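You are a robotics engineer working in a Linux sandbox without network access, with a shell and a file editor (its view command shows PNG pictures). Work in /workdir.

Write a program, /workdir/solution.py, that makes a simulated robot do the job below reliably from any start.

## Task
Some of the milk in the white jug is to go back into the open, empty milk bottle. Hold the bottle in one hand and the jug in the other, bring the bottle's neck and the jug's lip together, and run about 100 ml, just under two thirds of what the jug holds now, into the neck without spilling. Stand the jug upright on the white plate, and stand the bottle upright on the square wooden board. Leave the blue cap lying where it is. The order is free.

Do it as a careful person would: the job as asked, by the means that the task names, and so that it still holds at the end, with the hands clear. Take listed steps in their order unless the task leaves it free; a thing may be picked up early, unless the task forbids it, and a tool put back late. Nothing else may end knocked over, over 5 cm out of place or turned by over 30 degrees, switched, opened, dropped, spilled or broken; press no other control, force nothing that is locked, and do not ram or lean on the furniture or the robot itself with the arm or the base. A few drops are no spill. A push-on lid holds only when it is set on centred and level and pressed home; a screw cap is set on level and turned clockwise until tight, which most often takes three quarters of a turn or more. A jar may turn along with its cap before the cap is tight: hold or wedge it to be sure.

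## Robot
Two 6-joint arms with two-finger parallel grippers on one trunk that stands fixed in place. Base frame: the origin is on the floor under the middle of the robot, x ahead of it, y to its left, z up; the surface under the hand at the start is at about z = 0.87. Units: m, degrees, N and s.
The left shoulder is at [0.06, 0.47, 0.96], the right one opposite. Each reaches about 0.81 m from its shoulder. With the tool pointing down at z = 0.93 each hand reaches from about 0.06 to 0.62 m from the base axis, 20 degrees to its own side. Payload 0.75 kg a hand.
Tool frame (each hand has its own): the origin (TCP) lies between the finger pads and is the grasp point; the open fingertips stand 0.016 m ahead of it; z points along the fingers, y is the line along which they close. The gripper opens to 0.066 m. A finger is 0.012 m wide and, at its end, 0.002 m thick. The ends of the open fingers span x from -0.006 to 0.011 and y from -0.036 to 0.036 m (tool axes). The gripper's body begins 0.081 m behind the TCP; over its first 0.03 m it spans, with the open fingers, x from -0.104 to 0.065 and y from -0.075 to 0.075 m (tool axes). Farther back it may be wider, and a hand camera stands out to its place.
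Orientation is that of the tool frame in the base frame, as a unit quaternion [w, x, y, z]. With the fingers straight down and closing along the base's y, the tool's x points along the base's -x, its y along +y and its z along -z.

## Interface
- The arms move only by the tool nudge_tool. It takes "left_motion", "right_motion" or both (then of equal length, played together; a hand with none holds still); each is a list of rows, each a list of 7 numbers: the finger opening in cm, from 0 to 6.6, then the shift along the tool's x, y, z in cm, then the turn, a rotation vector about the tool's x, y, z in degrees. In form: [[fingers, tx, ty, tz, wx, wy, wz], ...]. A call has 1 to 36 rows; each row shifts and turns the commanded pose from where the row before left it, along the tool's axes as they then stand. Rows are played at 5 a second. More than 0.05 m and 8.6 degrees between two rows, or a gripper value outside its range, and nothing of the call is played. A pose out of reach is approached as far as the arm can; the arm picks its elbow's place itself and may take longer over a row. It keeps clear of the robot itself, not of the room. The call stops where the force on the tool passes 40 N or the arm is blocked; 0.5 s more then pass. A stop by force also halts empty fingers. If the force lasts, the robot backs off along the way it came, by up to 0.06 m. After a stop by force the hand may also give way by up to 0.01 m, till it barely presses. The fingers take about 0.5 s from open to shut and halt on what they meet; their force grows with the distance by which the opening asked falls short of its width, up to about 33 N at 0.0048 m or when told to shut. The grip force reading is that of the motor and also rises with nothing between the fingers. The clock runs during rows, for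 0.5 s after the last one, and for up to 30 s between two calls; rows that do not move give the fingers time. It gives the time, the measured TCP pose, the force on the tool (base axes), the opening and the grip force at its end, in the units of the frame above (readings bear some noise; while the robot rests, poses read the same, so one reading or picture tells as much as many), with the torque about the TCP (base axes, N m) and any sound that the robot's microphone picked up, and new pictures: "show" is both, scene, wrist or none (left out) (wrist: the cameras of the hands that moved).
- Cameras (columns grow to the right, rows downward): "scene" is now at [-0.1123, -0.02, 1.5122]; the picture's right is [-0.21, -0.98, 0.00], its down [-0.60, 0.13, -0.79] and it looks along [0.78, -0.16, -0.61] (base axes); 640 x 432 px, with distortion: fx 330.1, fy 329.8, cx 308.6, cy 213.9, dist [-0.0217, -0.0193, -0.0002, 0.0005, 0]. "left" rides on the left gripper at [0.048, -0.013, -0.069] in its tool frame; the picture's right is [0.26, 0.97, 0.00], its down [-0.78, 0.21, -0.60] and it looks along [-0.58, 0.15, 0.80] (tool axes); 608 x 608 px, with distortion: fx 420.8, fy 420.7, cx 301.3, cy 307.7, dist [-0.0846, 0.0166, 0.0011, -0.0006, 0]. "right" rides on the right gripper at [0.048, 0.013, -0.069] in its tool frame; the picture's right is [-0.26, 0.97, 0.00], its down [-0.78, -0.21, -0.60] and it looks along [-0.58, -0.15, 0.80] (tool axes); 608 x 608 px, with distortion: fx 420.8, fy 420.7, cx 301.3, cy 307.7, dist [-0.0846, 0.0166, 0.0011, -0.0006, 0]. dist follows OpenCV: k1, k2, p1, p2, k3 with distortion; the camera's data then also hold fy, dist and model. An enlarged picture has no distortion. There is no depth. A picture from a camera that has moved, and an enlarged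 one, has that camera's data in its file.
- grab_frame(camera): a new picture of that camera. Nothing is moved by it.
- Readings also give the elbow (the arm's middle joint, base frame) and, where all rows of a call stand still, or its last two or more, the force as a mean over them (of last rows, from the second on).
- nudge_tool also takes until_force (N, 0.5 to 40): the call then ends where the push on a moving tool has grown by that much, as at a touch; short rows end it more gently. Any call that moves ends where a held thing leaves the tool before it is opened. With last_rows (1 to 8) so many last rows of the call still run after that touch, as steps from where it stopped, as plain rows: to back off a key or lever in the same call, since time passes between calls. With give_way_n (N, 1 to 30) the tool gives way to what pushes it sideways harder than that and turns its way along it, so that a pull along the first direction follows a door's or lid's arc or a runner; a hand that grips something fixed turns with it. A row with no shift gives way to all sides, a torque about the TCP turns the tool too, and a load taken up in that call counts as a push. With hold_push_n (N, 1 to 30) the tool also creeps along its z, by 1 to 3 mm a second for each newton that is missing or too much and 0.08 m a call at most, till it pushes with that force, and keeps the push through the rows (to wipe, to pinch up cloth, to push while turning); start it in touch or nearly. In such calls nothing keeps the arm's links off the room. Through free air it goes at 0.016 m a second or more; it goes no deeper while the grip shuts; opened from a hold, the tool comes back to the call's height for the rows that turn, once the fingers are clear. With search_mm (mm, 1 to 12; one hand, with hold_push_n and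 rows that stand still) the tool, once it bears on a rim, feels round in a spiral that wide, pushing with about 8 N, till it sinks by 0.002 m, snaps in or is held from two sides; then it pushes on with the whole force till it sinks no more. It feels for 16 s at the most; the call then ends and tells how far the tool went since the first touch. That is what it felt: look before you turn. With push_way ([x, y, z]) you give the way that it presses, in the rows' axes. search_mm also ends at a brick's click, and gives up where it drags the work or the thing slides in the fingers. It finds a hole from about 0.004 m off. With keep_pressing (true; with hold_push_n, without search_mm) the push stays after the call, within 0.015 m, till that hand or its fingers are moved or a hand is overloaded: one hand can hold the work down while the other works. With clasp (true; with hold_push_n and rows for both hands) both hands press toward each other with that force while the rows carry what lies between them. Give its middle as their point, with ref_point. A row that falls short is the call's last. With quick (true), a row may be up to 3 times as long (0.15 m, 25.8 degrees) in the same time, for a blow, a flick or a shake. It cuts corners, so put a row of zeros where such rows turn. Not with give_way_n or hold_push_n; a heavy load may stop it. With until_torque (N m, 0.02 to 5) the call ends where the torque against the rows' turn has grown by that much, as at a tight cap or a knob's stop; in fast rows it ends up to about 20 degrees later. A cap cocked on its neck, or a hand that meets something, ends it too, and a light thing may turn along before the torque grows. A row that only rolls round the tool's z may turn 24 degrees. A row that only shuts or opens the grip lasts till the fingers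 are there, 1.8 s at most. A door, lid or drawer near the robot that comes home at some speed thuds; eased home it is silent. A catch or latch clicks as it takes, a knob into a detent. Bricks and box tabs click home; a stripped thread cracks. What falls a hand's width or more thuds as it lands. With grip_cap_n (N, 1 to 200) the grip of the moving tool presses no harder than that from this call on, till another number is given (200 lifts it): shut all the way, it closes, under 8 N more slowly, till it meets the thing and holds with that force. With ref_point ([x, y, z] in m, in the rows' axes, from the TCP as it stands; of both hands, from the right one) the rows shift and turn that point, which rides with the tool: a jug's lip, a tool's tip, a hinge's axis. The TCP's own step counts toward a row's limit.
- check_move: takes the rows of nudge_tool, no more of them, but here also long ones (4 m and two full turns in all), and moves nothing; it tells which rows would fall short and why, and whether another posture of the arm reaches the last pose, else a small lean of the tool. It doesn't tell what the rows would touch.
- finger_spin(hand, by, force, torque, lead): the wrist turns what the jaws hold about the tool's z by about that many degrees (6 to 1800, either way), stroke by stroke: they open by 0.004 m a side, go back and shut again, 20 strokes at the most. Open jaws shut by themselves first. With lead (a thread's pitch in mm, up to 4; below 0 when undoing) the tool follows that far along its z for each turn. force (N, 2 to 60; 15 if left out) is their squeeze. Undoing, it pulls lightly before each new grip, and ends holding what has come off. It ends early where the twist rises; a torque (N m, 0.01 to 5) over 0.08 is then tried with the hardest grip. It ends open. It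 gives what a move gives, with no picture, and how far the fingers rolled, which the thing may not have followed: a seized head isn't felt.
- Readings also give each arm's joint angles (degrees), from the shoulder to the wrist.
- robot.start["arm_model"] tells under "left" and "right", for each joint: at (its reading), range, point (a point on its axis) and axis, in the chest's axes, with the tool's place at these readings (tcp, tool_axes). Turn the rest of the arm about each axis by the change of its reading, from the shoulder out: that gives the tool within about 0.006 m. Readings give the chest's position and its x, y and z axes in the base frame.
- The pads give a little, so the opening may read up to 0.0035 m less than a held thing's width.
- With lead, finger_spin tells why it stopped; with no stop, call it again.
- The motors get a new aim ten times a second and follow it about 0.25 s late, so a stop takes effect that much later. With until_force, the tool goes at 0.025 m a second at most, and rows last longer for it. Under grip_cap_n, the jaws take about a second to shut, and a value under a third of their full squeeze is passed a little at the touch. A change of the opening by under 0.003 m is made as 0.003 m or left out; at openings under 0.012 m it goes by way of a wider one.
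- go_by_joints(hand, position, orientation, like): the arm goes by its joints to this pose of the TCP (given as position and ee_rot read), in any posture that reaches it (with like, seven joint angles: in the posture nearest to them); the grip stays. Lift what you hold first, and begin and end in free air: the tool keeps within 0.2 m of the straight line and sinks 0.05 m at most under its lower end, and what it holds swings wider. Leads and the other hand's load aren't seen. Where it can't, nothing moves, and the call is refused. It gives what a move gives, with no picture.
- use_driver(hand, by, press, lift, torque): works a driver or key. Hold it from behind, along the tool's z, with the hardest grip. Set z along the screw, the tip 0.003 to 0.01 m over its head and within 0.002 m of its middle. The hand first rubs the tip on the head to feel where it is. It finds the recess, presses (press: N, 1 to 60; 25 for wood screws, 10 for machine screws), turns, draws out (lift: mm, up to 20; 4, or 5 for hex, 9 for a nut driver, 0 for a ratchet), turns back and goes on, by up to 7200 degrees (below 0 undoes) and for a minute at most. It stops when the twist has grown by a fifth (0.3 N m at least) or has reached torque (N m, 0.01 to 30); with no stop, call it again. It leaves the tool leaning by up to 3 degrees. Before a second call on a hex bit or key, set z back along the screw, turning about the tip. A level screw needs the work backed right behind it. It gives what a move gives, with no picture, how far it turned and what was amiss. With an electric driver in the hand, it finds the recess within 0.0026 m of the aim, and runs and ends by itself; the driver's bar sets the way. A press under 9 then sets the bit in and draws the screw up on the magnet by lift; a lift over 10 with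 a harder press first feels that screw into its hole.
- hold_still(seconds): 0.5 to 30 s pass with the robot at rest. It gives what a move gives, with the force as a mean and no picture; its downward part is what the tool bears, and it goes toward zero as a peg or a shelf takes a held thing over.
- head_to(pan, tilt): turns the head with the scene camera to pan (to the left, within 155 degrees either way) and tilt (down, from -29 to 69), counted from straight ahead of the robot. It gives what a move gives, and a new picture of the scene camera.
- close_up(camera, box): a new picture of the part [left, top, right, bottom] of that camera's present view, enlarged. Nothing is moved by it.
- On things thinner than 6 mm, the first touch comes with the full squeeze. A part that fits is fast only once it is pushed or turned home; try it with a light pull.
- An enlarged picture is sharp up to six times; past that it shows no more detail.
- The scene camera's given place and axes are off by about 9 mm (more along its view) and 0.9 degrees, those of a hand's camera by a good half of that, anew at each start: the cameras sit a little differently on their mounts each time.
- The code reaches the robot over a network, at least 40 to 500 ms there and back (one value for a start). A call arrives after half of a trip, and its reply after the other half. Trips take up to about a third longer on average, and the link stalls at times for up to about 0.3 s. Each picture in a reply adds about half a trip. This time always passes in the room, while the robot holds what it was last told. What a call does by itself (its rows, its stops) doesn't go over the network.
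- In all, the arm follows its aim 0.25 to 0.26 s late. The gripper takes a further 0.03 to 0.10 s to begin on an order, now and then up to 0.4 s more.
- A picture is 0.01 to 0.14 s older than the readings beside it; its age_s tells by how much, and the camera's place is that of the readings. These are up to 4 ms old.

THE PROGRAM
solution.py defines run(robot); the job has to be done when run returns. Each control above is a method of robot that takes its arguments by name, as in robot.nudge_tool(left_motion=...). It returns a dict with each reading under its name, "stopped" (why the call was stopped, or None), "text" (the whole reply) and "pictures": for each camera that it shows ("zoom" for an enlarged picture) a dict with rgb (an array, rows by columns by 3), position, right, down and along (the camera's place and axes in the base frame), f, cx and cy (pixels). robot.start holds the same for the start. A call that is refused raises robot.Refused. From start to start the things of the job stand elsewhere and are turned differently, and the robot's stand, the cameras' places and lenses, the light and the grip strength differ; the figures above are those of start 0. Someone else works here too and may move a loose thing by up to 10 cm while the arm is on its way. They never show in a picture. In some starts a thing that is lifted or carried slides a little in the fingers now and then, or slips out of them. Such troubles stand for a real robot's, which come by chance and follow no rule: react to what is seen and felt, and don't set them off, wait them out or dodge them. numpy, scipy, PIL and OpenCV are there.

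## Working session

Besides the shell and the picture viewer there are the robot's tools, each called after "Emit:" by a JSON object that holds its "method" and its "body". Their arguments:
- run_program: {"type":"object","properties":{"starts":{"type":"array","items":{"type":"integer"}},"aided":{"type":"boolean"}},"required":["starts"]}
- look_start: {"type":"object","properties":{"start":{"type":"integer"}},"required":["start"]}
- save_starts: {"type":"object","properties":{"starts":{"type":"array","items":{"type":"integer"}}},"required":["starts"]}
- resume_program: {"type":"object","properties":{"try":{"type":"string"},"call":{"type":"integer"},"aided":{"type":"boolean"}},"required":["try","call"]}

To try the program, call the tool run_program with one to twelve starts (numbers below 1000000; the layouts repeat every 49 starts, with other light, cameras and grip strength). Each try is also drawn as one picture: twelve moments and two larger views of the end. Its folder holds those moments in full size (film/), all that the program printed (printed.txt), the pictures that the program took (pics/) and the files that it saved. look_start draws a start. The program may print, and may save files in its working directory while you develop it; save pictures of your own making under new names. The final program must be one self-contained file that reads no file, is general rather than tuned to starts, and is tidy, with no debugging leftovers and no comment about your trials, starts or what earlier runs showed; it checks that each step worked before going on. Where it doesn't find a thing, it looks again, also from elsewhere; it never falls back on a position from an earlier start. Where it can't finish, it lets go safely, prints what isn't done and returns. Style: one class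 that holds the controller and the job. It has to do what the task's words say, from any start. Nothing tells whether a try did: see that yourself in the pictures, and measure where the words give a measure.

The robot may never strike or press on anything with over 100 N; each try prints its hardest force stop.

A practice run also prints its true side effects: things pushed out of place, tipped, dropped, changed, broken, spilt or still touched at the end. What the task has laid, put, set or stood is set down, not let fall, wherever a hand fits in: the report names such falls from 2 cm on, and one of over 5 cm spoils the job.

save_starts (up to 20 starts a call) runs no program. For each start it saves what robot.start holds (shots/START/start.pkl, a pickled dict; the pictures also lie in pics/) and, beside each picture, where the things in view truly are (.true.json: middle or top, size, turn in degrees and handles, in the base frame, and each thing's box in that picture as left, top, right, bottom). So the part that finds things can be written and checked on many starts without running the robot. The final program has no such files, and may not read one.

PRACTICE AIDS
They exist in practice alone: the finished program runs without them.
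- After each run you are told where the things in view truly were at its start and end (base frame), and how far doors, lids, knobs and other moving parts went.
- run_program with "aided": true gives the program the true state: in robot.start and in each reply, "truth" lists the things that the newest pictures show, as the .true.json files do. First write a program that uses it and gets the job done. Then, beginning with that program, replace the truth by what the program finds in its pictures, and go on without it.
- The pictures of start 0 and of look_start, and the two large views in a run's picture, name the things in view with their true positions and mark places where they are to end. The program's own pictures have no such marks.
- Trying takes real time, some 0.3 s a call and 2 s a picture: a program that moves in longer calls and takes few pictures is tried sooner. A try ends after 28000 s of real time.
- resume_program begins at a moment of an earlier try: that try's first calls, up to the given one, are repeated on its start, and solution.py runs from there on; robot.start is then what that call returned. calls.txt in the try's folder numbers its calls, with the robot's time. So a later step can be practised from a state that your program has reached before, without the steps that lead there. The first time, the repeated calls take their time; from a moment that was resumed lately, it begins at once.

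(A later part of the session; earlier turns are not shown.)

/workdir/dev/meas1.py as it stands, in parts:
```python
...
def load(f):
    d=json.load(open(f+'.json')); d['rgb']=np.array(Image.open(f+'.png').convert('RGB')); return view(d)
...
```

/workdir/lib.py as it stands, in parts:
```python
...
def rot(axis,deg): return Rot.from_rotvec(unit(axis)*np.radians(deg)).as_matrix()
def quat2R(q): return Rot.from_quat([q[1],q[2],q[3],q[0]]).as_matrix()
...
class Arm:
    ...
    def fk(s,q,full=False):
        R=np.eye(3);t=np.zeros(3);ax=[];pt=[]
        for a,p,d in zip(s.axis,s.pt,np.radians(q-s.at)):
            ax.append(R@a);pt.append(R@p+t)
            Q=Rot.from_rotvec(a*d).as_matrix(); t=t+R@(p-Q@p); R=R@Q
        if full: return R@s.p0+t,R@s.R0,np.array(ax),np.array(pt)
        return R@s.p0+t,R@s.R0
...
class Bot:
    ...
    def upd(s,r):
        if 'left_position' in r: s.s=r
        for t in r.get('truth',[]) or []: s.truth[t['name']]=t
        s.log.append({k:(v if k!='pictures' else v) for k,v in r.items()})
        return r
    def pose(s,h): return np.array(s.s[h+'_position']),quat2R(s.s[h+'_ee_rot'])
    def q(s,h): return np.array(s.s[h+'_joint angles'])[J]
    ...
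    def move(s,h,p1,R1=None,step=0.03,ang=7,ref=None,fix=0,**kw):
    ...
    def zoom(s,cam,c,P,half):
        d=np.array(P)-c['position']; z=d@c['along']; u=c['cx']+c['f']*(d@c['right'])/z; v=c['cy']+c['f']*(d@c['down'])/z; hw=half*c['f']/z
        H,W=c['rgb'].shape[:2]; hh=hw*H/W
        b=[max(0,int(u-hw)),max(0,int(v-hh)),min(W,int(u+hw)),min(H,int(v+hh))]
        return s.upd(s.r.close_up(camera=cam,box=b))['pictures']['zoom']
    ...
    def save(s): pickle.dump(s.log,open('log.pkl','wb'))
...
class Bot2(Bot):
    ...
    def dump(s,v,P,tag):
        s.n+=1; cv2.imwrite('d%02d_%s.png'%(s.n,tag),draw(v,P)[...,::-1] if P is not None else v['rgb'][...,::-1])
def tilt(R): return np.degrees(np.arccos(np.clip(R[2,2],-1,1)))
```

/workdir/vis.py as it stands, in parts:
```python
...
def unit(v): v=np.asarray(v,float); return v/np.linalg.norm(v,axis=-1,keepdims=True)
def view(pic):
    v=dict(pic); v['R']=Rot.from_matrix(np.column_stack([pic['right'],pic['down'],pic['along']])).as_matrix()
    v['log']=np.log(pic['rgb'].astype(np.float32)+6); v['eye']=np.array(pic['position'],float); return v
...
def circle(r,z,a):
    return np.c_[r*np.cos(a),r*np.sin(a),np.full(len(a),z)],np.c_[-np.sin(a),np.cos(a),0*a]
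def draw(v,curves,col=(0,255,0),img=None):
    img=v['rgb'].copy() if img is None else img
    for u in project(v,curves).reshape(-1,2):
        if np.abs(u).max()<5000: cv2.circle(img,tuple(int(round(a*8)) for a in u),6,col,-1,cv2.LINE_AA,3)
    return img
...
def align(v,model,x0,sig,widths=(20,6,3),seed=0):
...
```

View /workdir/dev/v.png

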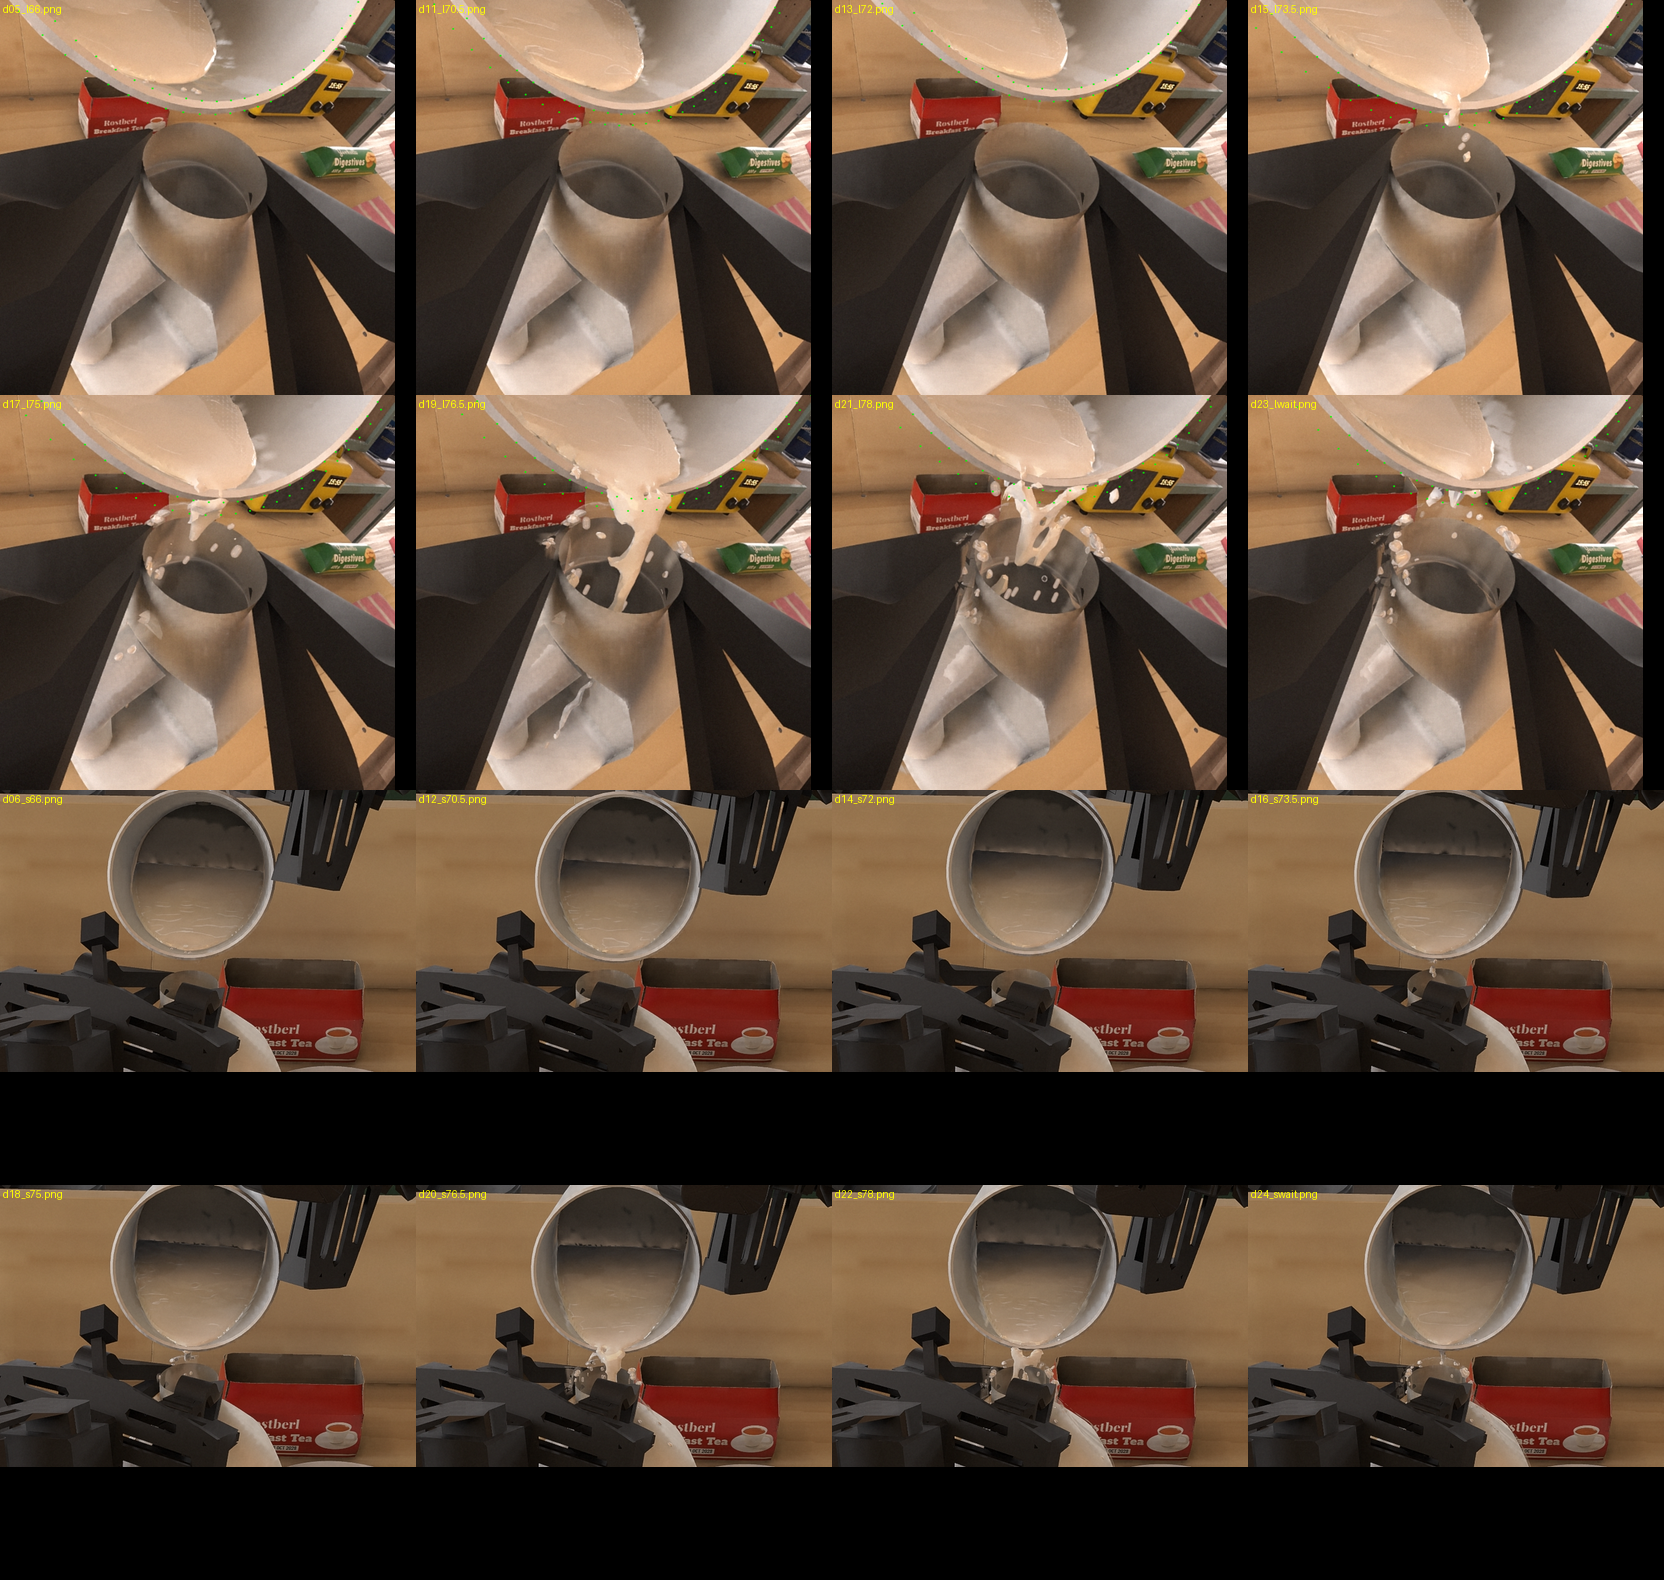

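```bash
cd /workdir && ls runs/011_start32/pics | head -8; python3 - <<'E'
from PIL import Image
import glob
fs=sorted(glob.glob('runs/011_start32/pics/*left.png')); print(len(fs),fs[:3])
zs=sorted(glob.glob('runs/011_start32/pics/*zoom.png'))
M=Image.new('RGB',(1600,1200))
for k,i in enumerate((-6,-5,-4,-3)):
    M.paste(Image.open(fs[i]).crop((130,60,470,400)).resize((400,400),Image.LANCZOS),(k*400,0))
    M.paste(Image.open(zs[i]).crop((190,180,390,380)).resize((400,400),Image.LANCZOS),(k*400,400))
M.paste(Image.open('runs/011_start32/film.png').resize((1600,400)),(0,800)) if 0 else None
M.crop((0,0,1600,800)).save('dev/v.png')
E
```

```text
063_left.json
063_left.png
065_left.json
065_left.png
066_zoom.json
066_zoom.png
068_left.json
068_left.png
14 ['runs/011_start32/pics/063_left.png', 'runs/011_start32/pics/065_left.png', 'runs/011_start32/pics/068_left.png']
```

View /workdir/dev/v.png

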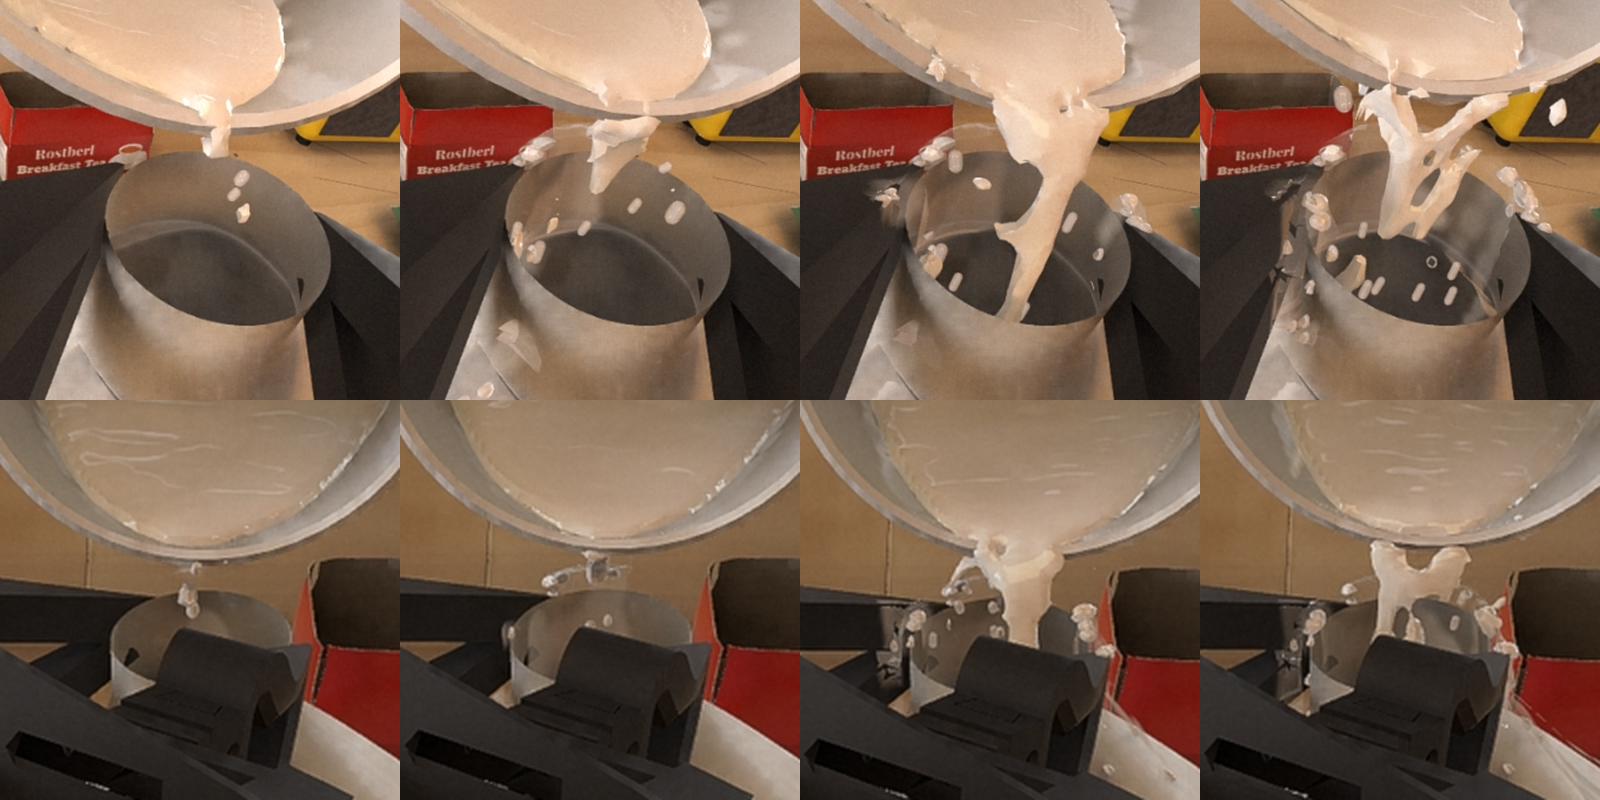

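View /workdir/runs/011_start32/film.png

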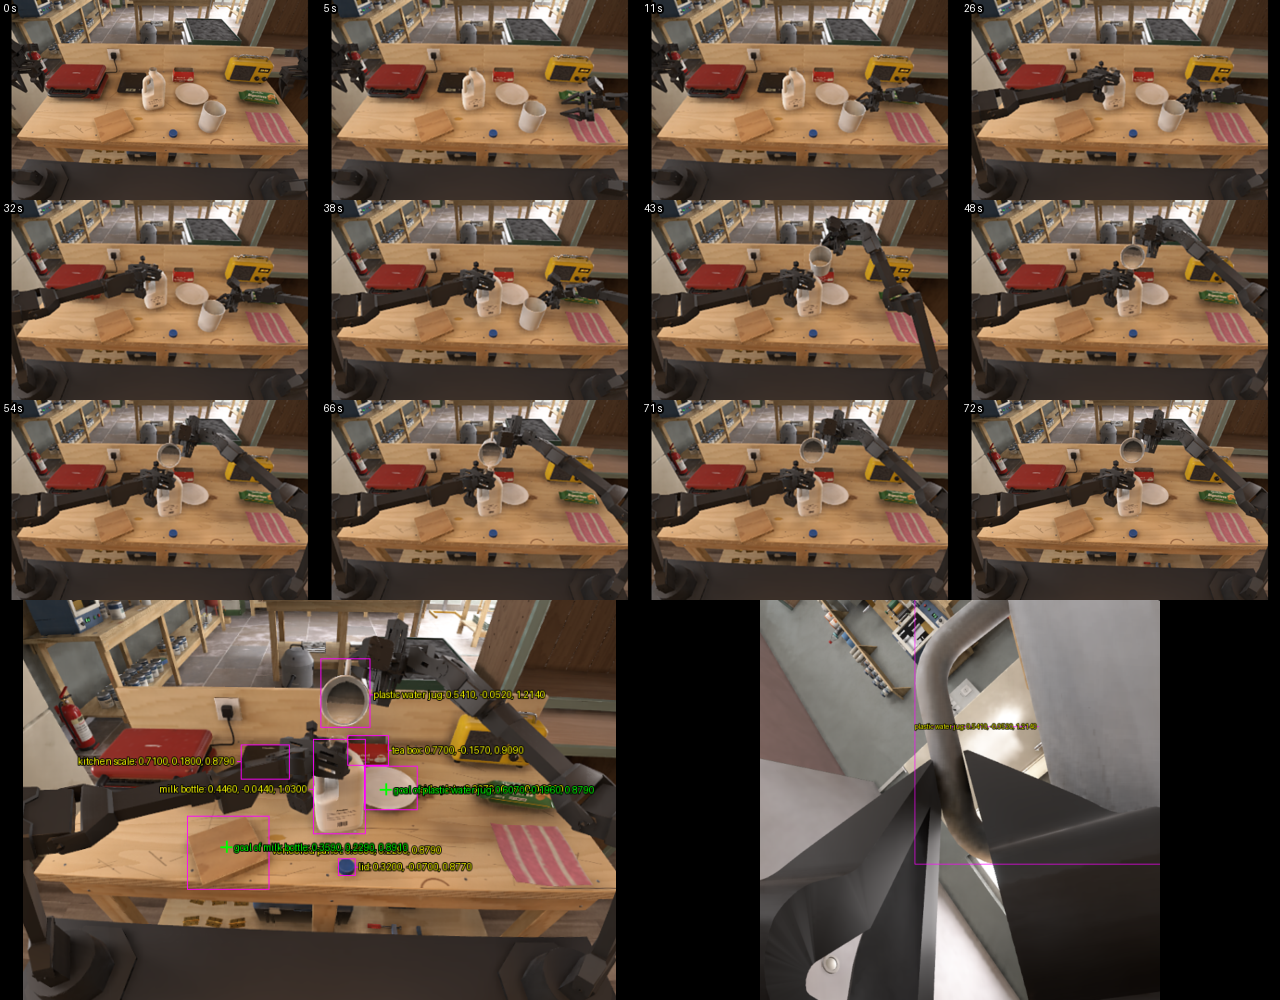

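```bash
cd /workdir
cat > solution.py <<'E'
import sys,os
sys.path.insert(0,'/workdir')
from lib import *
np.set_printoptions(precision=2,suppress=True,linewidth=200)
def run(robot):
    log=pickle.load(open('/workdir/runs/010_start32/log.pkl','rb'))
    b=Bot(robot); arm={h:Arm(log[0],h) for h in('left','right')}; b.f={'left':0,'right':0}
    b.upd(robot.hold_still(seconds=0.5))
    p,G=b.pose('right'); b.move('right',p+np.array([0,-0.05,0.02]),rot([0,1,0],12)@G,ang=3,step=0.015)
    q0={h:b.q(h) for h in arm}; c={h:q0[h].copy() for h in arm}; out=[]
    def go(d,n=1):
        kw={}
        for h in arm:
            p,R=arm[h].fk(c[h]); rows=[]
            for k in range(1,n+1):
                p1,R1=arm[h].fk(c[h]+(q0[h]+d-c[h])*k/n)
                rows.append([0.,*map(float,100*R.T@(p1-p)),*map(float,np.degrees(Rot.from_matrix(R.T@R1).as_rotvec()))]); p,R=p1,R1
            kw[h+'_motion']=rows; c[h]=q0[h]+d
        b.upd(robot.nudge_tool(**kw)); rec(d)
    def rec(d):
        out.append((b.s['time'],d,[(b.q(h)-q0[h],b.pose(h),b.s[h+'_wrist_force'],b.s[h+'_torque']) for h in arm]))
    s=np.array([-1,-1,1,2,2,2.])
    for a in list(np.arange(0.25,2.6,0.25)): go(a*s)
    for k in range(4): b.upd(robot.hold_still(seconds=2)); rec(a*s)
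    for a in list(np.arange(2.25,-1.1,-0.25)): go(a*s)
    for k in range(4): b.upd(robot.hold_still(seconds=2)); rec(a*s)
    for a in (2.5,-1): go(a*s,1); b.upd(robot.hold_still(seconds=0.5)); rec(a*s)
    for a in (2.5,-1): go(a*s,10); b.upd(robot.hold_still(seconds=0.5)); rec(a*s)
    pickle.dump((q0,out),open('id.pkl','wb'))
E
```

```text
(no output)
```

Emit:
{"method": "resume_program", "body": {"try": "010_start32", "call": 54}}

```text
start 32: the program crashed; ended at 91 s after 35 calls; force stops 0; side effects: water jug tipped; milk is still touched; water jug is still touched; picture: runs/012_start32/film.png
truly, at the start (base frame, m): milk bottle middle [0.521, 0.035, 0.991], turned 108.0 degrees; plastic water jug middle [0.395, -0.258, 0.935], turned -27.0 degrees; side plate middle [0.607, -0.196, 0.88], turned -82.0 degrees; veneered panel middle [0.359, 0.229, 0.879], turned 120.0 degrees; dish cloth middle [0.382, -0.568, 0.871], its own corners [[0.476, -0.667, 0.871], [0.482, -0.479, 0.871], [0.294, -0.472, 0.871], [0.288, -0.66, 0.871]], 100% lying open; sandwich press switch middle [0.529, 0.39, 0.898], turned to -7.0 degrees (shut -7.0, open 7.0); packet of digestives middle [0.569, -0.58, 0.903], turned -100.0 degrees; sandwich press plate middle [0.643, 0.5, 0.963], turned to -0.0 degrees (shut 0.0, open 100.0); sandwich press middle [0.666, 0.5, 0.904], turned -90.0 degrees
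truly, at the end (base frame, m): milk bottle middle [0.442, -0.055, 1.041], turned 97.0 degrees; plastic water jug middle [0.507, -0.1, 1.224], turned 1.0 degrees; side plate middle [0.607, -0.196, 0.88], turned -82.0 degrees; veneered panel middle [0.359, 0.229, 0.879], turned 120.0 degrees; lid middle [0.32, -0.07, 0.877], turned 90.0 degrees; tea box middle [0.77, -0.157, 0.909], turned -90.0 degrees; kitchen scale middle [0.71, 0.18, 0.879], turned -90.0 degrees
truly, parts that move: sandwich press switch turns from -7 (shut) to 7 (open) degrees: -7 at the start, -7 to -7 on the way, -7 at the end; sandwich press plate turns from 0 (shut) to 100 (open) degrees: -0 at the start, -0 to -0 on the way, -0 at the end
Traceback (most recent call last):
  File "solution.py", line 27, in run
    for a in (2.5,-1): go(a*s,1); b.upd(robot.hold_still(seconds=0.5)); rec(a*s)
                       ~~^^^^^^^
  File "solution.py", line 19, in go
    b.upd(robot.nudge_tool(**kw)); rec(d)
          ~~~~~~~~~~~~~~~~^^^^^^
Refused: row 1 steps farther than a row can; nothing moved
```

```bash
cd /workdir && python3 - <<'E'
from lib import *
import glob
np.set_printoptions(precision=2,suppress=True,linewidth=200)
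q0,out=pickle.load(open(sorted(glob.glob('runs/*/id.pkl'))[-1],'rb')); print(q0)
st=pickle.load(open('runs/010_start32/log.pkl','rb'))[0]; arm=[Arm(st,h) for h in('left','right')]
for t,d,H in out:
    print('%.1f %5.2f'%(t,d[2]),d-H[0][0],d-H[1][0],np.array(H[1][2]),1000*(arm[1].fk(q0['right']+H[1][0])[0]-H[1][1][0]))
E
```

```text
Traceback (most recent call last):
  File "<stdin>", line 4, in <module>
IndexError: list index out of range
```

```bash
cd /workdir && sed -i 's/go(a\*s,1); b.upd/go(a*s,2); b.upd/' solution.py
```

```text
(no output)
```

Emit:
{"method": "resume_program", "body": {"try": "010_start32", "call": 54}}

```text
start 32: the program crashed; ended at 92 s after 35 calls; force stops 0; side effects: water jug tipped; milk is still touched; water jug is still touched; picture: runs/013_start32/film.png
truly, at the start (base frame, m): milk bottle middle [0.521, 0.035, 0.991], turned 108.0 degrees; plastic water jug middle [0.395, -0.258, 0.935], turned -27.0 degrees; side plate middle [0.607, -0.196, 0.88], turned -82.0 degrees; veneered panel middle [0.359, 0.229, 0.879], turned 120.0 degrees; dish cloth middle [0.382, -0.568, 0.871], its own corners [[0.476, -0.667, 0.871], [0.482, -0.479, 0.871], [0.294, -0.472, 0.871], [0.288, -0.66, 0.871]], 100% lying open; sandwich press switch middle [0.529, 0.39, 0.898], turned to -7.0 degrees (shut -7.0, open 7.0); packet of digestives middle [0.569, -0.58, 0.903], turned -100.0 degrees; sandwich press plate middle [0.643, 0.5, 0.963], turned to -0.0 degrees (shut 0.0, open 100.0); sandwich press middle [0.666, 0.5, 0.904], turned -90.0 degrees
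truly, at the end (base frame, m): milk bottle middle [0.442, -0.055, 1.041], turned 97.0 degrees; plastic water jug middle [0.508, -0.101, 1.224], turned 1.0 degrees; side plate middle [0.607, -0.196, 0.88], turned -82.0 degrees; veneered panel middle [0.359, 0.229, 0.879], turned 120.0 degrees; lid middle [0.32, -0.07, 0.877], turned 90.0 degrees; tea box middle [0.77, -0.157, 0.909], turned -90.0 degrees; kitchen scale middle [0.71, 0.18, 0.879], turned -90.0 degrees
truly, parts that move: sandwich press switch turns from -7 (shut) to 7 (open) degrees: -7 at the start, -7 to -7 on the way, -7 at the end; sandwich press plate turns from 0 (shut) to 100 (open) degrees: -0 at the start, -0 to -0 on the way, -0 at the end
Traceback (most recent call last):
  File "solution.py", line 27, in run
    for a in (2.5,-1): go(a*s,2); b.upd(robot.hold_still(seconds=0.5)); rec(a*s)
                       ~~^^^^^^^
  File "solution.py", line 19, in go
    b.upd(robot.nudge_tool(**kw)); rec(d)
          ~~~~~~~~~~~~~~~~^^^^^^
Refused: row 1 steps farther than a row can; nothing moved
```

```bash
cd /workdir && python3 - <<'E'
from lib import *
import glob
np.set_printoptions(precision=2,suppress=True,linewidth=200)
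q0,out=pickle.load(open(sorted(glob.glob('runs/*/id.pkl'))[-1],'rb')); print(q0)
st=pickle.load(open('runs/010_start32/log.pkl','rb'))[0]; arm=[Arm(st,h) for h in('left','right')]
for t,d,H in out:
    print('%.1f %5.2f'%(t,d[2]),d-H[0][0],d-H[1][0],np.array(H[1][2]),np.round(1000*(arm[1].fk(q0['right']+H[1][0])[0]-H[1][1][0]),1))
E
```

```text
Traceback (most recent call last):
  File "<stdin>", line 4, in <module>
IndexError: list index out of range
```

```bash
cd /workdir && sed -i 's/go(a\*s,2); b.upd/go(a*s,4); b.upd/' solution.py && grep -n "go(a" solution.py
```

```text
23:    for a in list(np.arange(0.25,2.6,0.25)): go(a*s)
25:    for a in list(np.arange(2.25,-1.1,-0.25)): go(a*s)
27:    for a in (2.5,-1): go(a*s,4); b.upd(robot.hold_still(seconds=0.5)); rec(a*s)
28:    for a in (2.5,-1): go(a*s,10); b.upd(robot.hold_still(seconds=0.5)); rec(a*s)
```

Emit:
{"method": "resume_program", "body": {"try": "010_start32", "call": 54}}

```text
start 32: the program ran to its end; ended at 103 s after 42 calls; force stops 0; side effects: water jug tipped; milk is still touched; water jug is still touched; picture: runs/014_start32/film.png
truly, at the start (base frame, m): milk bottle middle [0.521, 0.035, 0.991], turned 108.0 degrees; plastic water jug middle [0.395, -0.258, 0.935], turned -27.0 degrees; side plate middle [0.607, -0.196, 0.88], turned -82.0 degrees; veneered panel middle [0.359, 0.229, 0.879], turned 120.0 degrees; dish cloth middle [0.382, -0.568, 0.871], its own corners [[0.476, -0.667, 0.871], [0.482, -0.479, 0.871], [0.294, -0.472, 0.871], [0.288, -0.66, 0.871]], 100% lying open; sandwich press switch middle [0.529, 0.39, 0.898], turned to -7.0 degrees (shut -7.0, open 7.0); packet of digestives middle [0.569, -0.58, 0.903], turned -100.0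 degrees; sandwich press plate middle [0.643, 0.5, 0.963], turned to -0.0 degrees (shut 0.0, open 100.0); sandwich press middle [0.666, 0.5, 0.904], turned -90.0 degrees
truly, at the end (base frame, m): milk bottle middle [0.443, -0.053, 1.041], turned 97.0 degrees; plastic water jug middle [0.505, -0.102, 1.223], turned 1.0 degrees; side plate middle [0.607, -0.196, 0.88], turned -82.0 degrees; veneered panel middle [0.359, 0.229, 0.879], turned 120.0 degrees; lid middle [0.32, -0.07, 0.877], turned 90.0 degrees; tea box middle [0.77, -0.157, 0.909], turned -90.0 degrees; kitchen scale middle [0.71, 0.18, 0.879], turned -90.0 degrees
truly, parts that move: sandwich press switch turns from -7 (shut) to 7 (open) degrees: -7 at the start, -7 to -7 on the way, -7 at the end; sandwich press plate turns from 0 (shut) to 100 (open) degrees: -0 at the start, -0 to -0 on the way, -0 at the end
```

```bash
cd /workdir && python3 - <<'E'
from lib import *
import glob
np.set_printoptions(precision=2,suppress=True,linewidth=200)
q0,out=pickle.load(open(sorted(glob.glob('runs/*/id.pkl'))[-1],'rb')); print(q0)
st=pickle.load(open('runs/010_start32/log.pkl','rb'))[0]; arm=[Arm(st,h) for h in('left','right')]
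for t,d,H in out:
    print('%.1f %5.2f'%(t,d[2]),d-H[0][0],d-H[1][0],np.array(H[1][2]),np.round(1000*(arm[1].fk(q0['right']+H[1][0])[0]-H[1][1][0]),1))
E
```

```text
{'left': array([  61.1,   20.4,   75.5,  -70.1,   28.8, -104.2]), 'right': array([ 31.2,  13.1,  56.7,  28.4,  45.8, -81.9])}
52.5  0.25 [-0.15 -0.25  0.25  0.1   0.    0.  ] [ 0.05 -0.05  0.45  0.4  -0.5  -0.7 ] [ -0.2   1.7 -12.2] [-0.3  0.4 -0.1]
53.3  0.50 [-0.2 -0.5  0.5  0.   0.   0.5] [ 0.2 -0.2  0.9  0.  -0.4 -0.2] [ 8.9  6.5 -2.9] [ 0.5  0.1 -1. ]
54.2  0.75 [-0.15 -0.75  0.65  0.    0.1   0.1 ] [ 0.15 -0.15  1.35  0.3  -0.8  -0.7 ] [19.4 10.8  8.4] [ 0.1  0.4 -0.2]
54.9  1.00 [-0.2 -0.9  0.8 -0.3  0.   0.7] [ 0.1 -0.3  1.6  0.3 -0.8 -0.3] [10.8  7.6  0. ] [-0.2  0.4 -0.2]
55.7  1.25 [-0.05 -1.05  0.55  0.1   0.    0.3 ] [-0.05 -0.25  1.65  0.5  -0.3  -0.8 ] [21.5 13.3 12.1] [ 0.5  0.3 -0. ]
56.5  1.50 [-0.1 -1.2  0.7 -0.2  0.   0.4] [ 0.2 -0.2  1.7  0.2 -0.6 -0.3] [21.6 13.3 11.8] [-0.  -0.1 -0.3]
57.2  1.75 [-0.15 -1.25  0.85  0.    0.    0.5 ] [ 0.15 -0.15  1.55  0.1  -0.5  -0.6 ] [21.  11.7 10.3] [0.2 0.1 0.2]
58.0  2.00 [ 0.  -1.1  0.7 -0.1  0.1  0.5] [ 0.2 -0.1  1.7  0.  -0.6 -0.4] [21.6 12.9 10.6] [-0.3 -0.1  0.5]
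59.0  2.25 [-0.05 -1.25  0.85  0.3   0.1   0.1 ] [ 0.05  0.05  1.25  0.4  -0.5  -0.5 ] [ 5.2  3.8 -3.8] [-0.2  0.5 -0.3]
60.0  2.50 [ 0.  -1.1  0.6 -0.1  0.2  0.3] [ 0.1 -0.2  1.6  0.4 -1.1 -0.6] [ 6.8  4.2 -2.5] [-0.2  0.5 -0.4]
62.5  2.50 [ 0.  -1.   0.5 -0.1  0.2  0.3] [ 0.1 -0.1  1.6  0.4 -1.  -0.8] [10.9  5.5  1.3] [-0.2  0.5  0.1]
65.1  2.50 [ 0.  -0.9  0.4 -0.1  0.2  0.3] [ 0.1  0.   1.6  0.4 -1.  -0.8] [10.1  5.8  1.4] [-0.5  0.5  0.1]
67.6  2.50 [ 0.  -0.8  0.3 -0.1  0.2  0.3] [ 0.2  0.   1.6  0.4 -0.9 -0.8] [8.5 4.3 0.7] [ 0.5  0.1 -0.4]
70.2  2.50 [ 0.  -0.7  0.3 -0.1  0.2  0.3] [ 0.2  0.1  1.6  0.4 -0.9 -0.8] [8.8 4.  1.3] [ 0.3 -0.  -0.1]
70.9  2.25 [ 0.25 -0.45  0.05 -0.5  -0.3   0.4 ] [ 0.45  0.35  1.35 -0.1  -1.2  -0.9 ] [ 5.8  1.9 -0.4] [ 0.2 -0.2 -0.5]
71.7  2.00 [ 0.  -0.2 -0.1 -0.1 -0.7 -0.1] [ 0.4  0.6  1.2  0.  -0.9 -0.8] [ 4.4  2.1 -2.5] [ 0.1  0.3 -0.5]
72.5  1.75 [ 0.05  0.05 -0.25  0.2  -0.4  -0.2 ] [ 0.55  0.85  0.95 -0.2  -1.   -0.8 ] [-2.6 -2.7 -8.3] [ 0.4  0.1 -0.4]
73.2  1.50 [ 0.   0.3 -0.3  0.2 -0.6 -0.5] [ 0.5  1.2  0.9 -0.3 -1.  -0.7] [ -5.7  -5.  -10.9] [-0.3  0.2  0.6]
74.0  1.25 [ 0.05  0.55 -0.05  0.   -0.7  -0.4 ] [ 0.55  1.45  1.45  0.   -1.3  -0.9 ] [-14.1  -8.6 -18.3] [ 0.  -0.1 -0.2]
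74.8  1.00 [ 0.3  0.8 -0.1 -0.4 -0.4  0.1] [ 0.4  1.7  1.3  0.  -1.3 -1. ] [ -9.5  -6.9 -11. ] [-0.3  0.6  0.6]
75.5  0.75 [ 0.25  1.05 -0.15 -0.2  -0.2  -0.1 ] [ 0.45  1.95  1.45  0.   -1.6  -1.1 ] [-17.  -10.7 -16.9] [-0.2  0.6  0.3]
76.3  0.50 [ 0.   1.2 -0.4  0.9 -0.4 -0.9] [ 0.6  1.9  1.4 -0.3 -1.5 -1. ] [-16.6 -10.1 -16.4] [0.2 0.2 0.1]
77.2  0.25 [ 0.15  1.05 -0.25  0.5  -0.5  -0.7 ] [ 0.25  1.95  1.35  0.7  -1.3  -1.3 ] [-14.   -8.9 -14.1] [ 0.2 -0.1 -0.3]
78.0  0.00 [ 0.2  1.1 -0.1  0.1 -0.3  0.1] [ 0.5  2.   1.2 -0.2 -1.3 -0.8] [-17.8 -11.1 -17.5] [ 0.1  0.1 -0.2]
78.8 -0.25 [ 0.05  1.15 -0.25  0.7  -0.6  -0.6 ] [ 0.55  1.85  1.45 -0.3  -1.4  -0.9 ] [-16.  -12.6 -17.3] [-0.1  0.2 -0.1]
79.5 -0.50 [ 0.2  1.1  0.  -0.2 -0.3  0.1] [ 0.7  1.9  1.4 -0.4 -1.4 -0.7] [-15.   -9.7 -14.3] [0.6 0.1 0.2]
80.3 -0.75 [ 0.05  1.05  0.15 -0.3  -0.5   0.2 ] [ 0.55  1.95  1.15 -0.2  -1.5  -0.7 ] [-17.3 -11.5 -17.4] [-0.1  0.8 -0. ]
81.1 -1.00 [ 0.   1.1 -0.1 -0.2 -0.8 -0.1] [ 0.5  1.9  1.2 -0.2 -1.5 -0.8] [-16.9 -12.3 -17.8] [-0.1  0.  -0. ]
83.6 -1.00 [ 0.   1.1  0.1 -0.2 -0.8  0.1] [ 0.5  1.8  1.3 -0.2 -1.4 -0.8] [-13.9  -9.1 -13.5] [ 0.5  0.1 -0.6]
86.2 -1.00 [-0.1  1.   0.2 -0.2 -0.7  0.1] [ 0.5  1.8  1.4 -0.2 -1.4 -0.8] [-11.5  -7.3 -11.7] [ 0.4 -0.2 -0.3]
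88.7 -1.00 [-0.1  1.   0.2 -0.2 -0.6  0.2] [ 0.4  1.8  1.5 -0.2 -1.4 -0.8] [-9.4 -6.1 -9.7] [-0.3  0.6  0.1]
91.3 -1.00 [-0.1  1.   0.3 -0.2 -0.6  0.2] [ 0.4  1.7  1.6 -0.2 -1.3 -0.8] [-8.7 -5.2 -8.3] [0.2 0.6 0.1]
92.6  2.50 [-0.4 -1.2  0.8  0.7 -0.1 -0.1] [ 0.2  0.   1.  -0.1 -0.5  0. ] [ 6.3  5.1 -3.9] [ 0.2  0.4 -0.4]
93.7  2.50 [-0.3 -1.2  0.7  0.6 -0.1 -0.1] [ 0.3  0.1  0.9 -0.2 -0.4 -0.1] [17.3  9.3  7.7] [0.5 0.  0.3]
95.0 -1.00 [ 0.1  0.8  0.5 -1.  -0.7  0.5] [ 0.4  2.   1.2  0.  -1.5 -1.2] [-17.4 -12.  -18.2] [ 0.3 -0.   0.5]
96.1 -1.00 [ 0.1  0.7  0.7 -0.9 -0.7  0.6] [ 0.4  1.9  1.4  0.1 -1.5 -1.2] [-16.7 -11.4 -17.2] [ 0.1 -0.4 -0. ]
98.7  2.50 [-0.2 -1.3  1.2 -0.7 -0.1  1.2] [ 0.2 -0.1  1.6  0.3 -0.5 -0.4] [19.9 11.9 11.1] [ 0.3  0.3 -0.1]
99.7  2.50 [-0.2 -1.2  1.1 -0.8 -0.1  1.2] [ 0.2  0.   1.5  0.1 -0.7 -0.4] [18.1 10.1  8.6] [-0.5  0.5 -0. ]
102.3 -1.00 [ 0.1  1.2 -0.2 -0.1 -0.6 -0.1] [ 0.3  2.1  1.   0.2 -1.6 -1.2] [-17.8 -11.4 -18. ] [ 0.   0.2 -0.3]
103.3 -1.00 [ 0.1  1.1  0.   0.  -0.5  0. ] [ 0.3  2.1  1.1  0.2 -1.6 -1.2] [-16.  -11.2 -16.3] [-0.   0.   0.1]
```

```bash
cd /workdir
cat > dev/rim.py <<'E'
import sys; sys.path.insert(0,'/workdir'); sys.path.insert(0,'/workdir/dev')
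from meas1 import load; from lib import *; from vis import *; from PIL import Image
np.set_printoptions(precision=4,suppress=True,linewidth=200)
mount,hp,hR,hn,ns,sc=pickle.load(open('dev/state.pkl','rb'))
log=pickle.load(open('runs/011_start32/log.pkl','rb'))
ims=[]
for k in (2,5,8,11,17,20):
    r=log[k]; s=log[k-1]; v=view(r['pictures']['left']); p,R=np.array(s['left_position']),quat2R(s['left_ee_rot']); v['eye']=p+R@mount['left'][0]; v['R']=R@mount['left'][1]
    n=p+R@hn
    T={t['name']:t for t in r['truth']}; J=T['plastic water jug']; B=T['milk bottle']
    Rj=rot(Z,J['yaw'])@rot([0,1,0],-J['tilt']); j=np.array(J['centre'])+Rj@[-0.0184,0,0.065]+n-(np.array(B['centre'])+[0,0,0.118])
    def model(x,xr):
        Q=Rj@Rot.from_rotvec([x[3],x[4],0]).as_matrix(); a=np.pi+np.linspace(-1.3,1.3,90); P1,T1=circle(0.05,0,a); P2,T2=circle(x[5],0,a)
        e=Q.T@(v['eye']-j-x[:3]); a0=np.arctan2(e[1],e[0])%6.283; h=np.arccos(0.05/np.hypot(e[0],e[1])); b=min((a0-h,a0+h),key=lambda u:abs(u-np.pi)); t=np.linspace(0.1,0.8,20); rr=0.05-0.0018*t
        return j+x[:3]+np.vstack([P1,P2,np.c_[rr*np.cos(b),rr*np.sin(b),-0.13*t]])@Q.T,np.vstack([T1,T2,np.tile(Z,(20,1))])@Q.T
    best=None
    for seed in range(6):
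        x,i=align(v,model,np.r_[0,0,0,0,0,0.0469],[.005]*3+[.05]*2+[0.0003],(60,30,12,6,3),seed)
        if best is None or i['score']>best[1]['score']: best=x,i
    x,i=best; Q=Rj@Rot.from_rotvec([x[3],x[4],0]).as_matrix(); low=unit(-Z+Q[:,2]*Q[2,2])*0.047
    print(k,x,'%.2f'%i['score'],'lip',j+x[:3]+low-n,'tilt %.1f'%tilt(Q),J['tilt'],i['sd'][:3])
    ims.append(draw(v,model(x,x)[0])[:330])
Image.fromarray(np.vstack([np.hstack(ims[:3]),np.hstack(ims[3:])])).save('dev/v.png')
E
python3 dev/rim.py
```

```text
2 [-0.0047 -0.0049 -0.0004 -0.0673 -0.0333  0.0469] 0.53 lip [-0.0108 -0.0114  0.0171] tilt 65.0 63 [0.0005 0.0005 0.0005]
5 [-0.0041 -0.0019 -0.0025 -0.1327 -0.0014  0.0472] 0.24 lip [-0.0113  0.0064  0.0242] tilt 62.3 62 [0.0002 0.0002 0.0003]/workdir/dev/rim.py:14: RuntimeWarning: invalid value encountered in arccos
  e=Q.T@(v['eye']-j-x[:3]); a0=np.arctan2(e[1],e[0])%6.283; h=np.arccos(0.05/np.hypot(e[0],e[1])); b=min((a0-h,a0+h),key=lambda u:abs(u-np.pi)); t=np.linspace(0.1,0.8,20); rr=0.05-0.0018*t
/workdir/vis.py:49: RuntimeWarning: invalid value encountered in cast
  idx=np.clip(np.rint((d@Jm.T-s[0])/step).astype(int),0,len(s)-1)
/workdir/vis.py:46: RuntimeWarning: invalid value encountered in divide
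  C=np.linalg.inv(np.eye(len(x))+Jm[ok].T@Jm[ok]/ok.sum()/(w/3)**2); mu=np.zeros(len(x))
Traceback (most recent call last):
  File "/workdir/dev/rim.py", line 18, in <module>
    x,i=align(v,model,np.r_[0,0,0,0,0,0.0469],[.005]*3+[.05]*2+[0.0003],(60,30,12,6,3),seed)
        ~~~~~^^^^^^^^^^^^^^^^^^^^^^^^^^^^^^^^^^^^^^^^^^^^^^^^^^^^^^^^^^^^^^^^^^^^^^^^^^^^^^^
  File "/workdir/vis.py", line 48, in align
    d=rng.multivariate_normal(mu,C,2500); d[0]=mu
  File "numpy/random/_generator.pyx", line 3918, in numpy.random._generator.Generator.multivariate_normal
numpy.linalg.LinAlgError: SVD did not converge
```

View /workdir/dev/v.png

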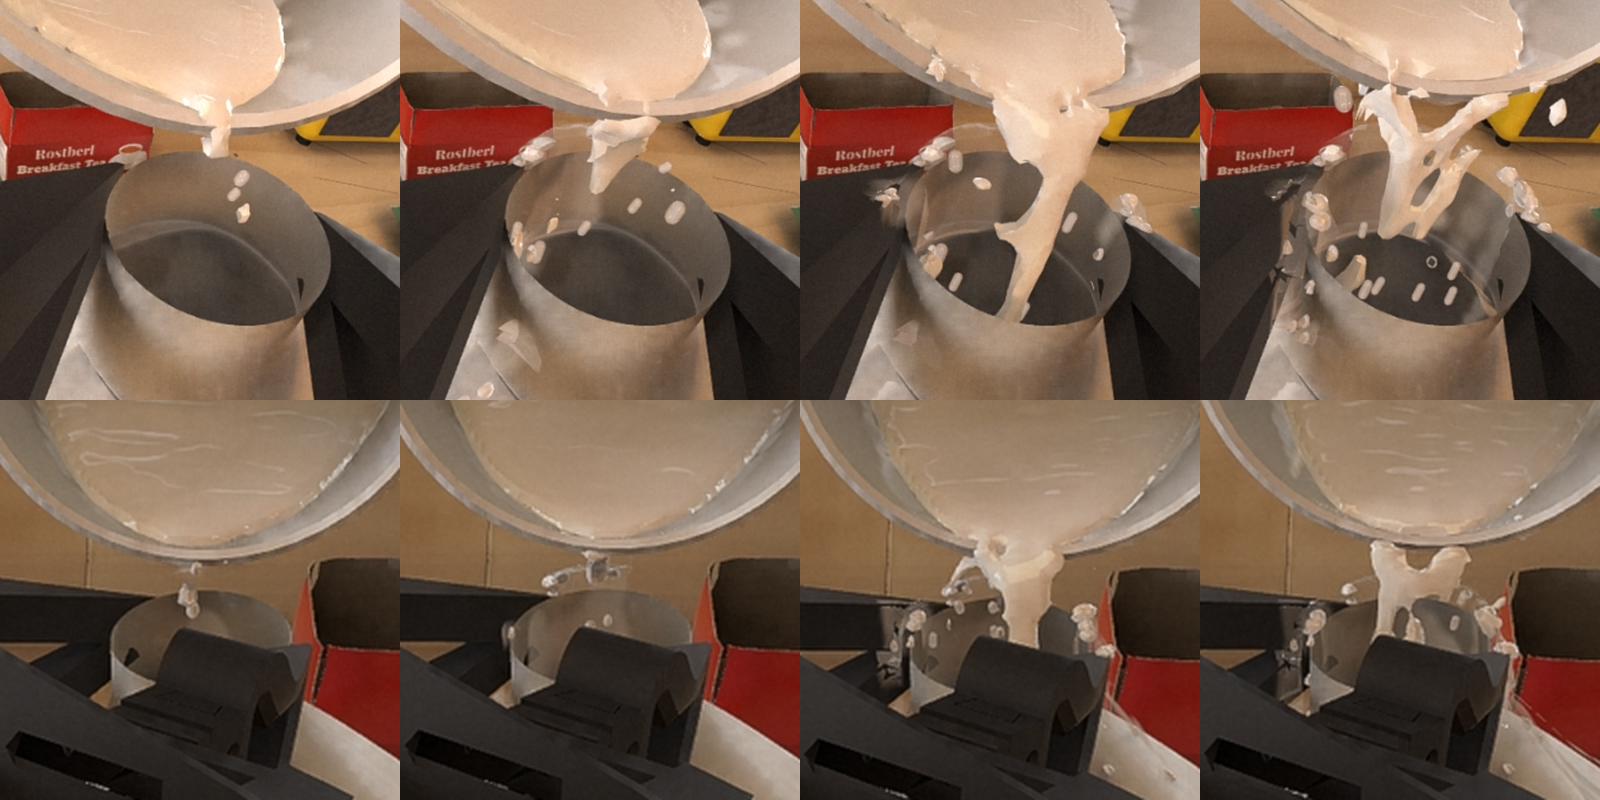

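```bash
cd /workdir && sed -i 's/h=np.arccos(0.05\/np.hypot(e\[0\],e\[1\]))/h=np.arccos(min(1,0.05\/np.hypot(e[0],e[1])))/; s/np.vstack(\[P1,P2,np.c_\[rr\*np.cos(b),rr\*np.sin(b),-0.13\*t\]\])/np.vstack([P1,P2])/; s/np.vstack(\[T1,T2,np.tile(Z,(20,1))\])/np.vstack([T1,T2])/' dev/rim.py && python3 dev/rim.py
```

```text
2 [-0.0081 -0.0013 -0.0006 -0.0632 -0.0429  0.0471] 0.35 lip [-0.0138 -0.008   0.0168] tilt 65.5 63 [0.001  0.0007 0.0009]
5 [-0.0055 -0.0007 -0.001  -0.0675  0.012   0.0473] 0.21 lip [-0.0136  0.0062  0.026 ] tilt 61.4 62 [0.0011 0.0004 0.0007]
8 [-0.0049 -0.0072  0.0015 -0.0242 -0.0199  0.0469] 0.53 lip [0.0041 0.0024 0.0168] tilt 65.1 64 [0.0008 0.0003 0.0005]
11 [-0.0035 -0.0062  0.0004 -0.0485 -0.0296  0.0469] 0.52 lip [0.0094 0.0022 0.01  ] tilt 66.7 65 [0.0008 0.0002 0.0005]
17 [-0.0053 -0.0031  0.0012 -0.0594 -0.0305  0.0469] 0.51 lip [ 0.0104 -0.0046  0.0114] tilt 69.8 68 [0.001  0.0005 0.0007]
20 [-0.0049 -0.0077  0.0013 -0.0202 -0.0258  0.0469] 0.50 lip [ 0.0083 -0.0026  0.0171] tilt 70.5 69 [0.0012 0.0006 0.0007]
```

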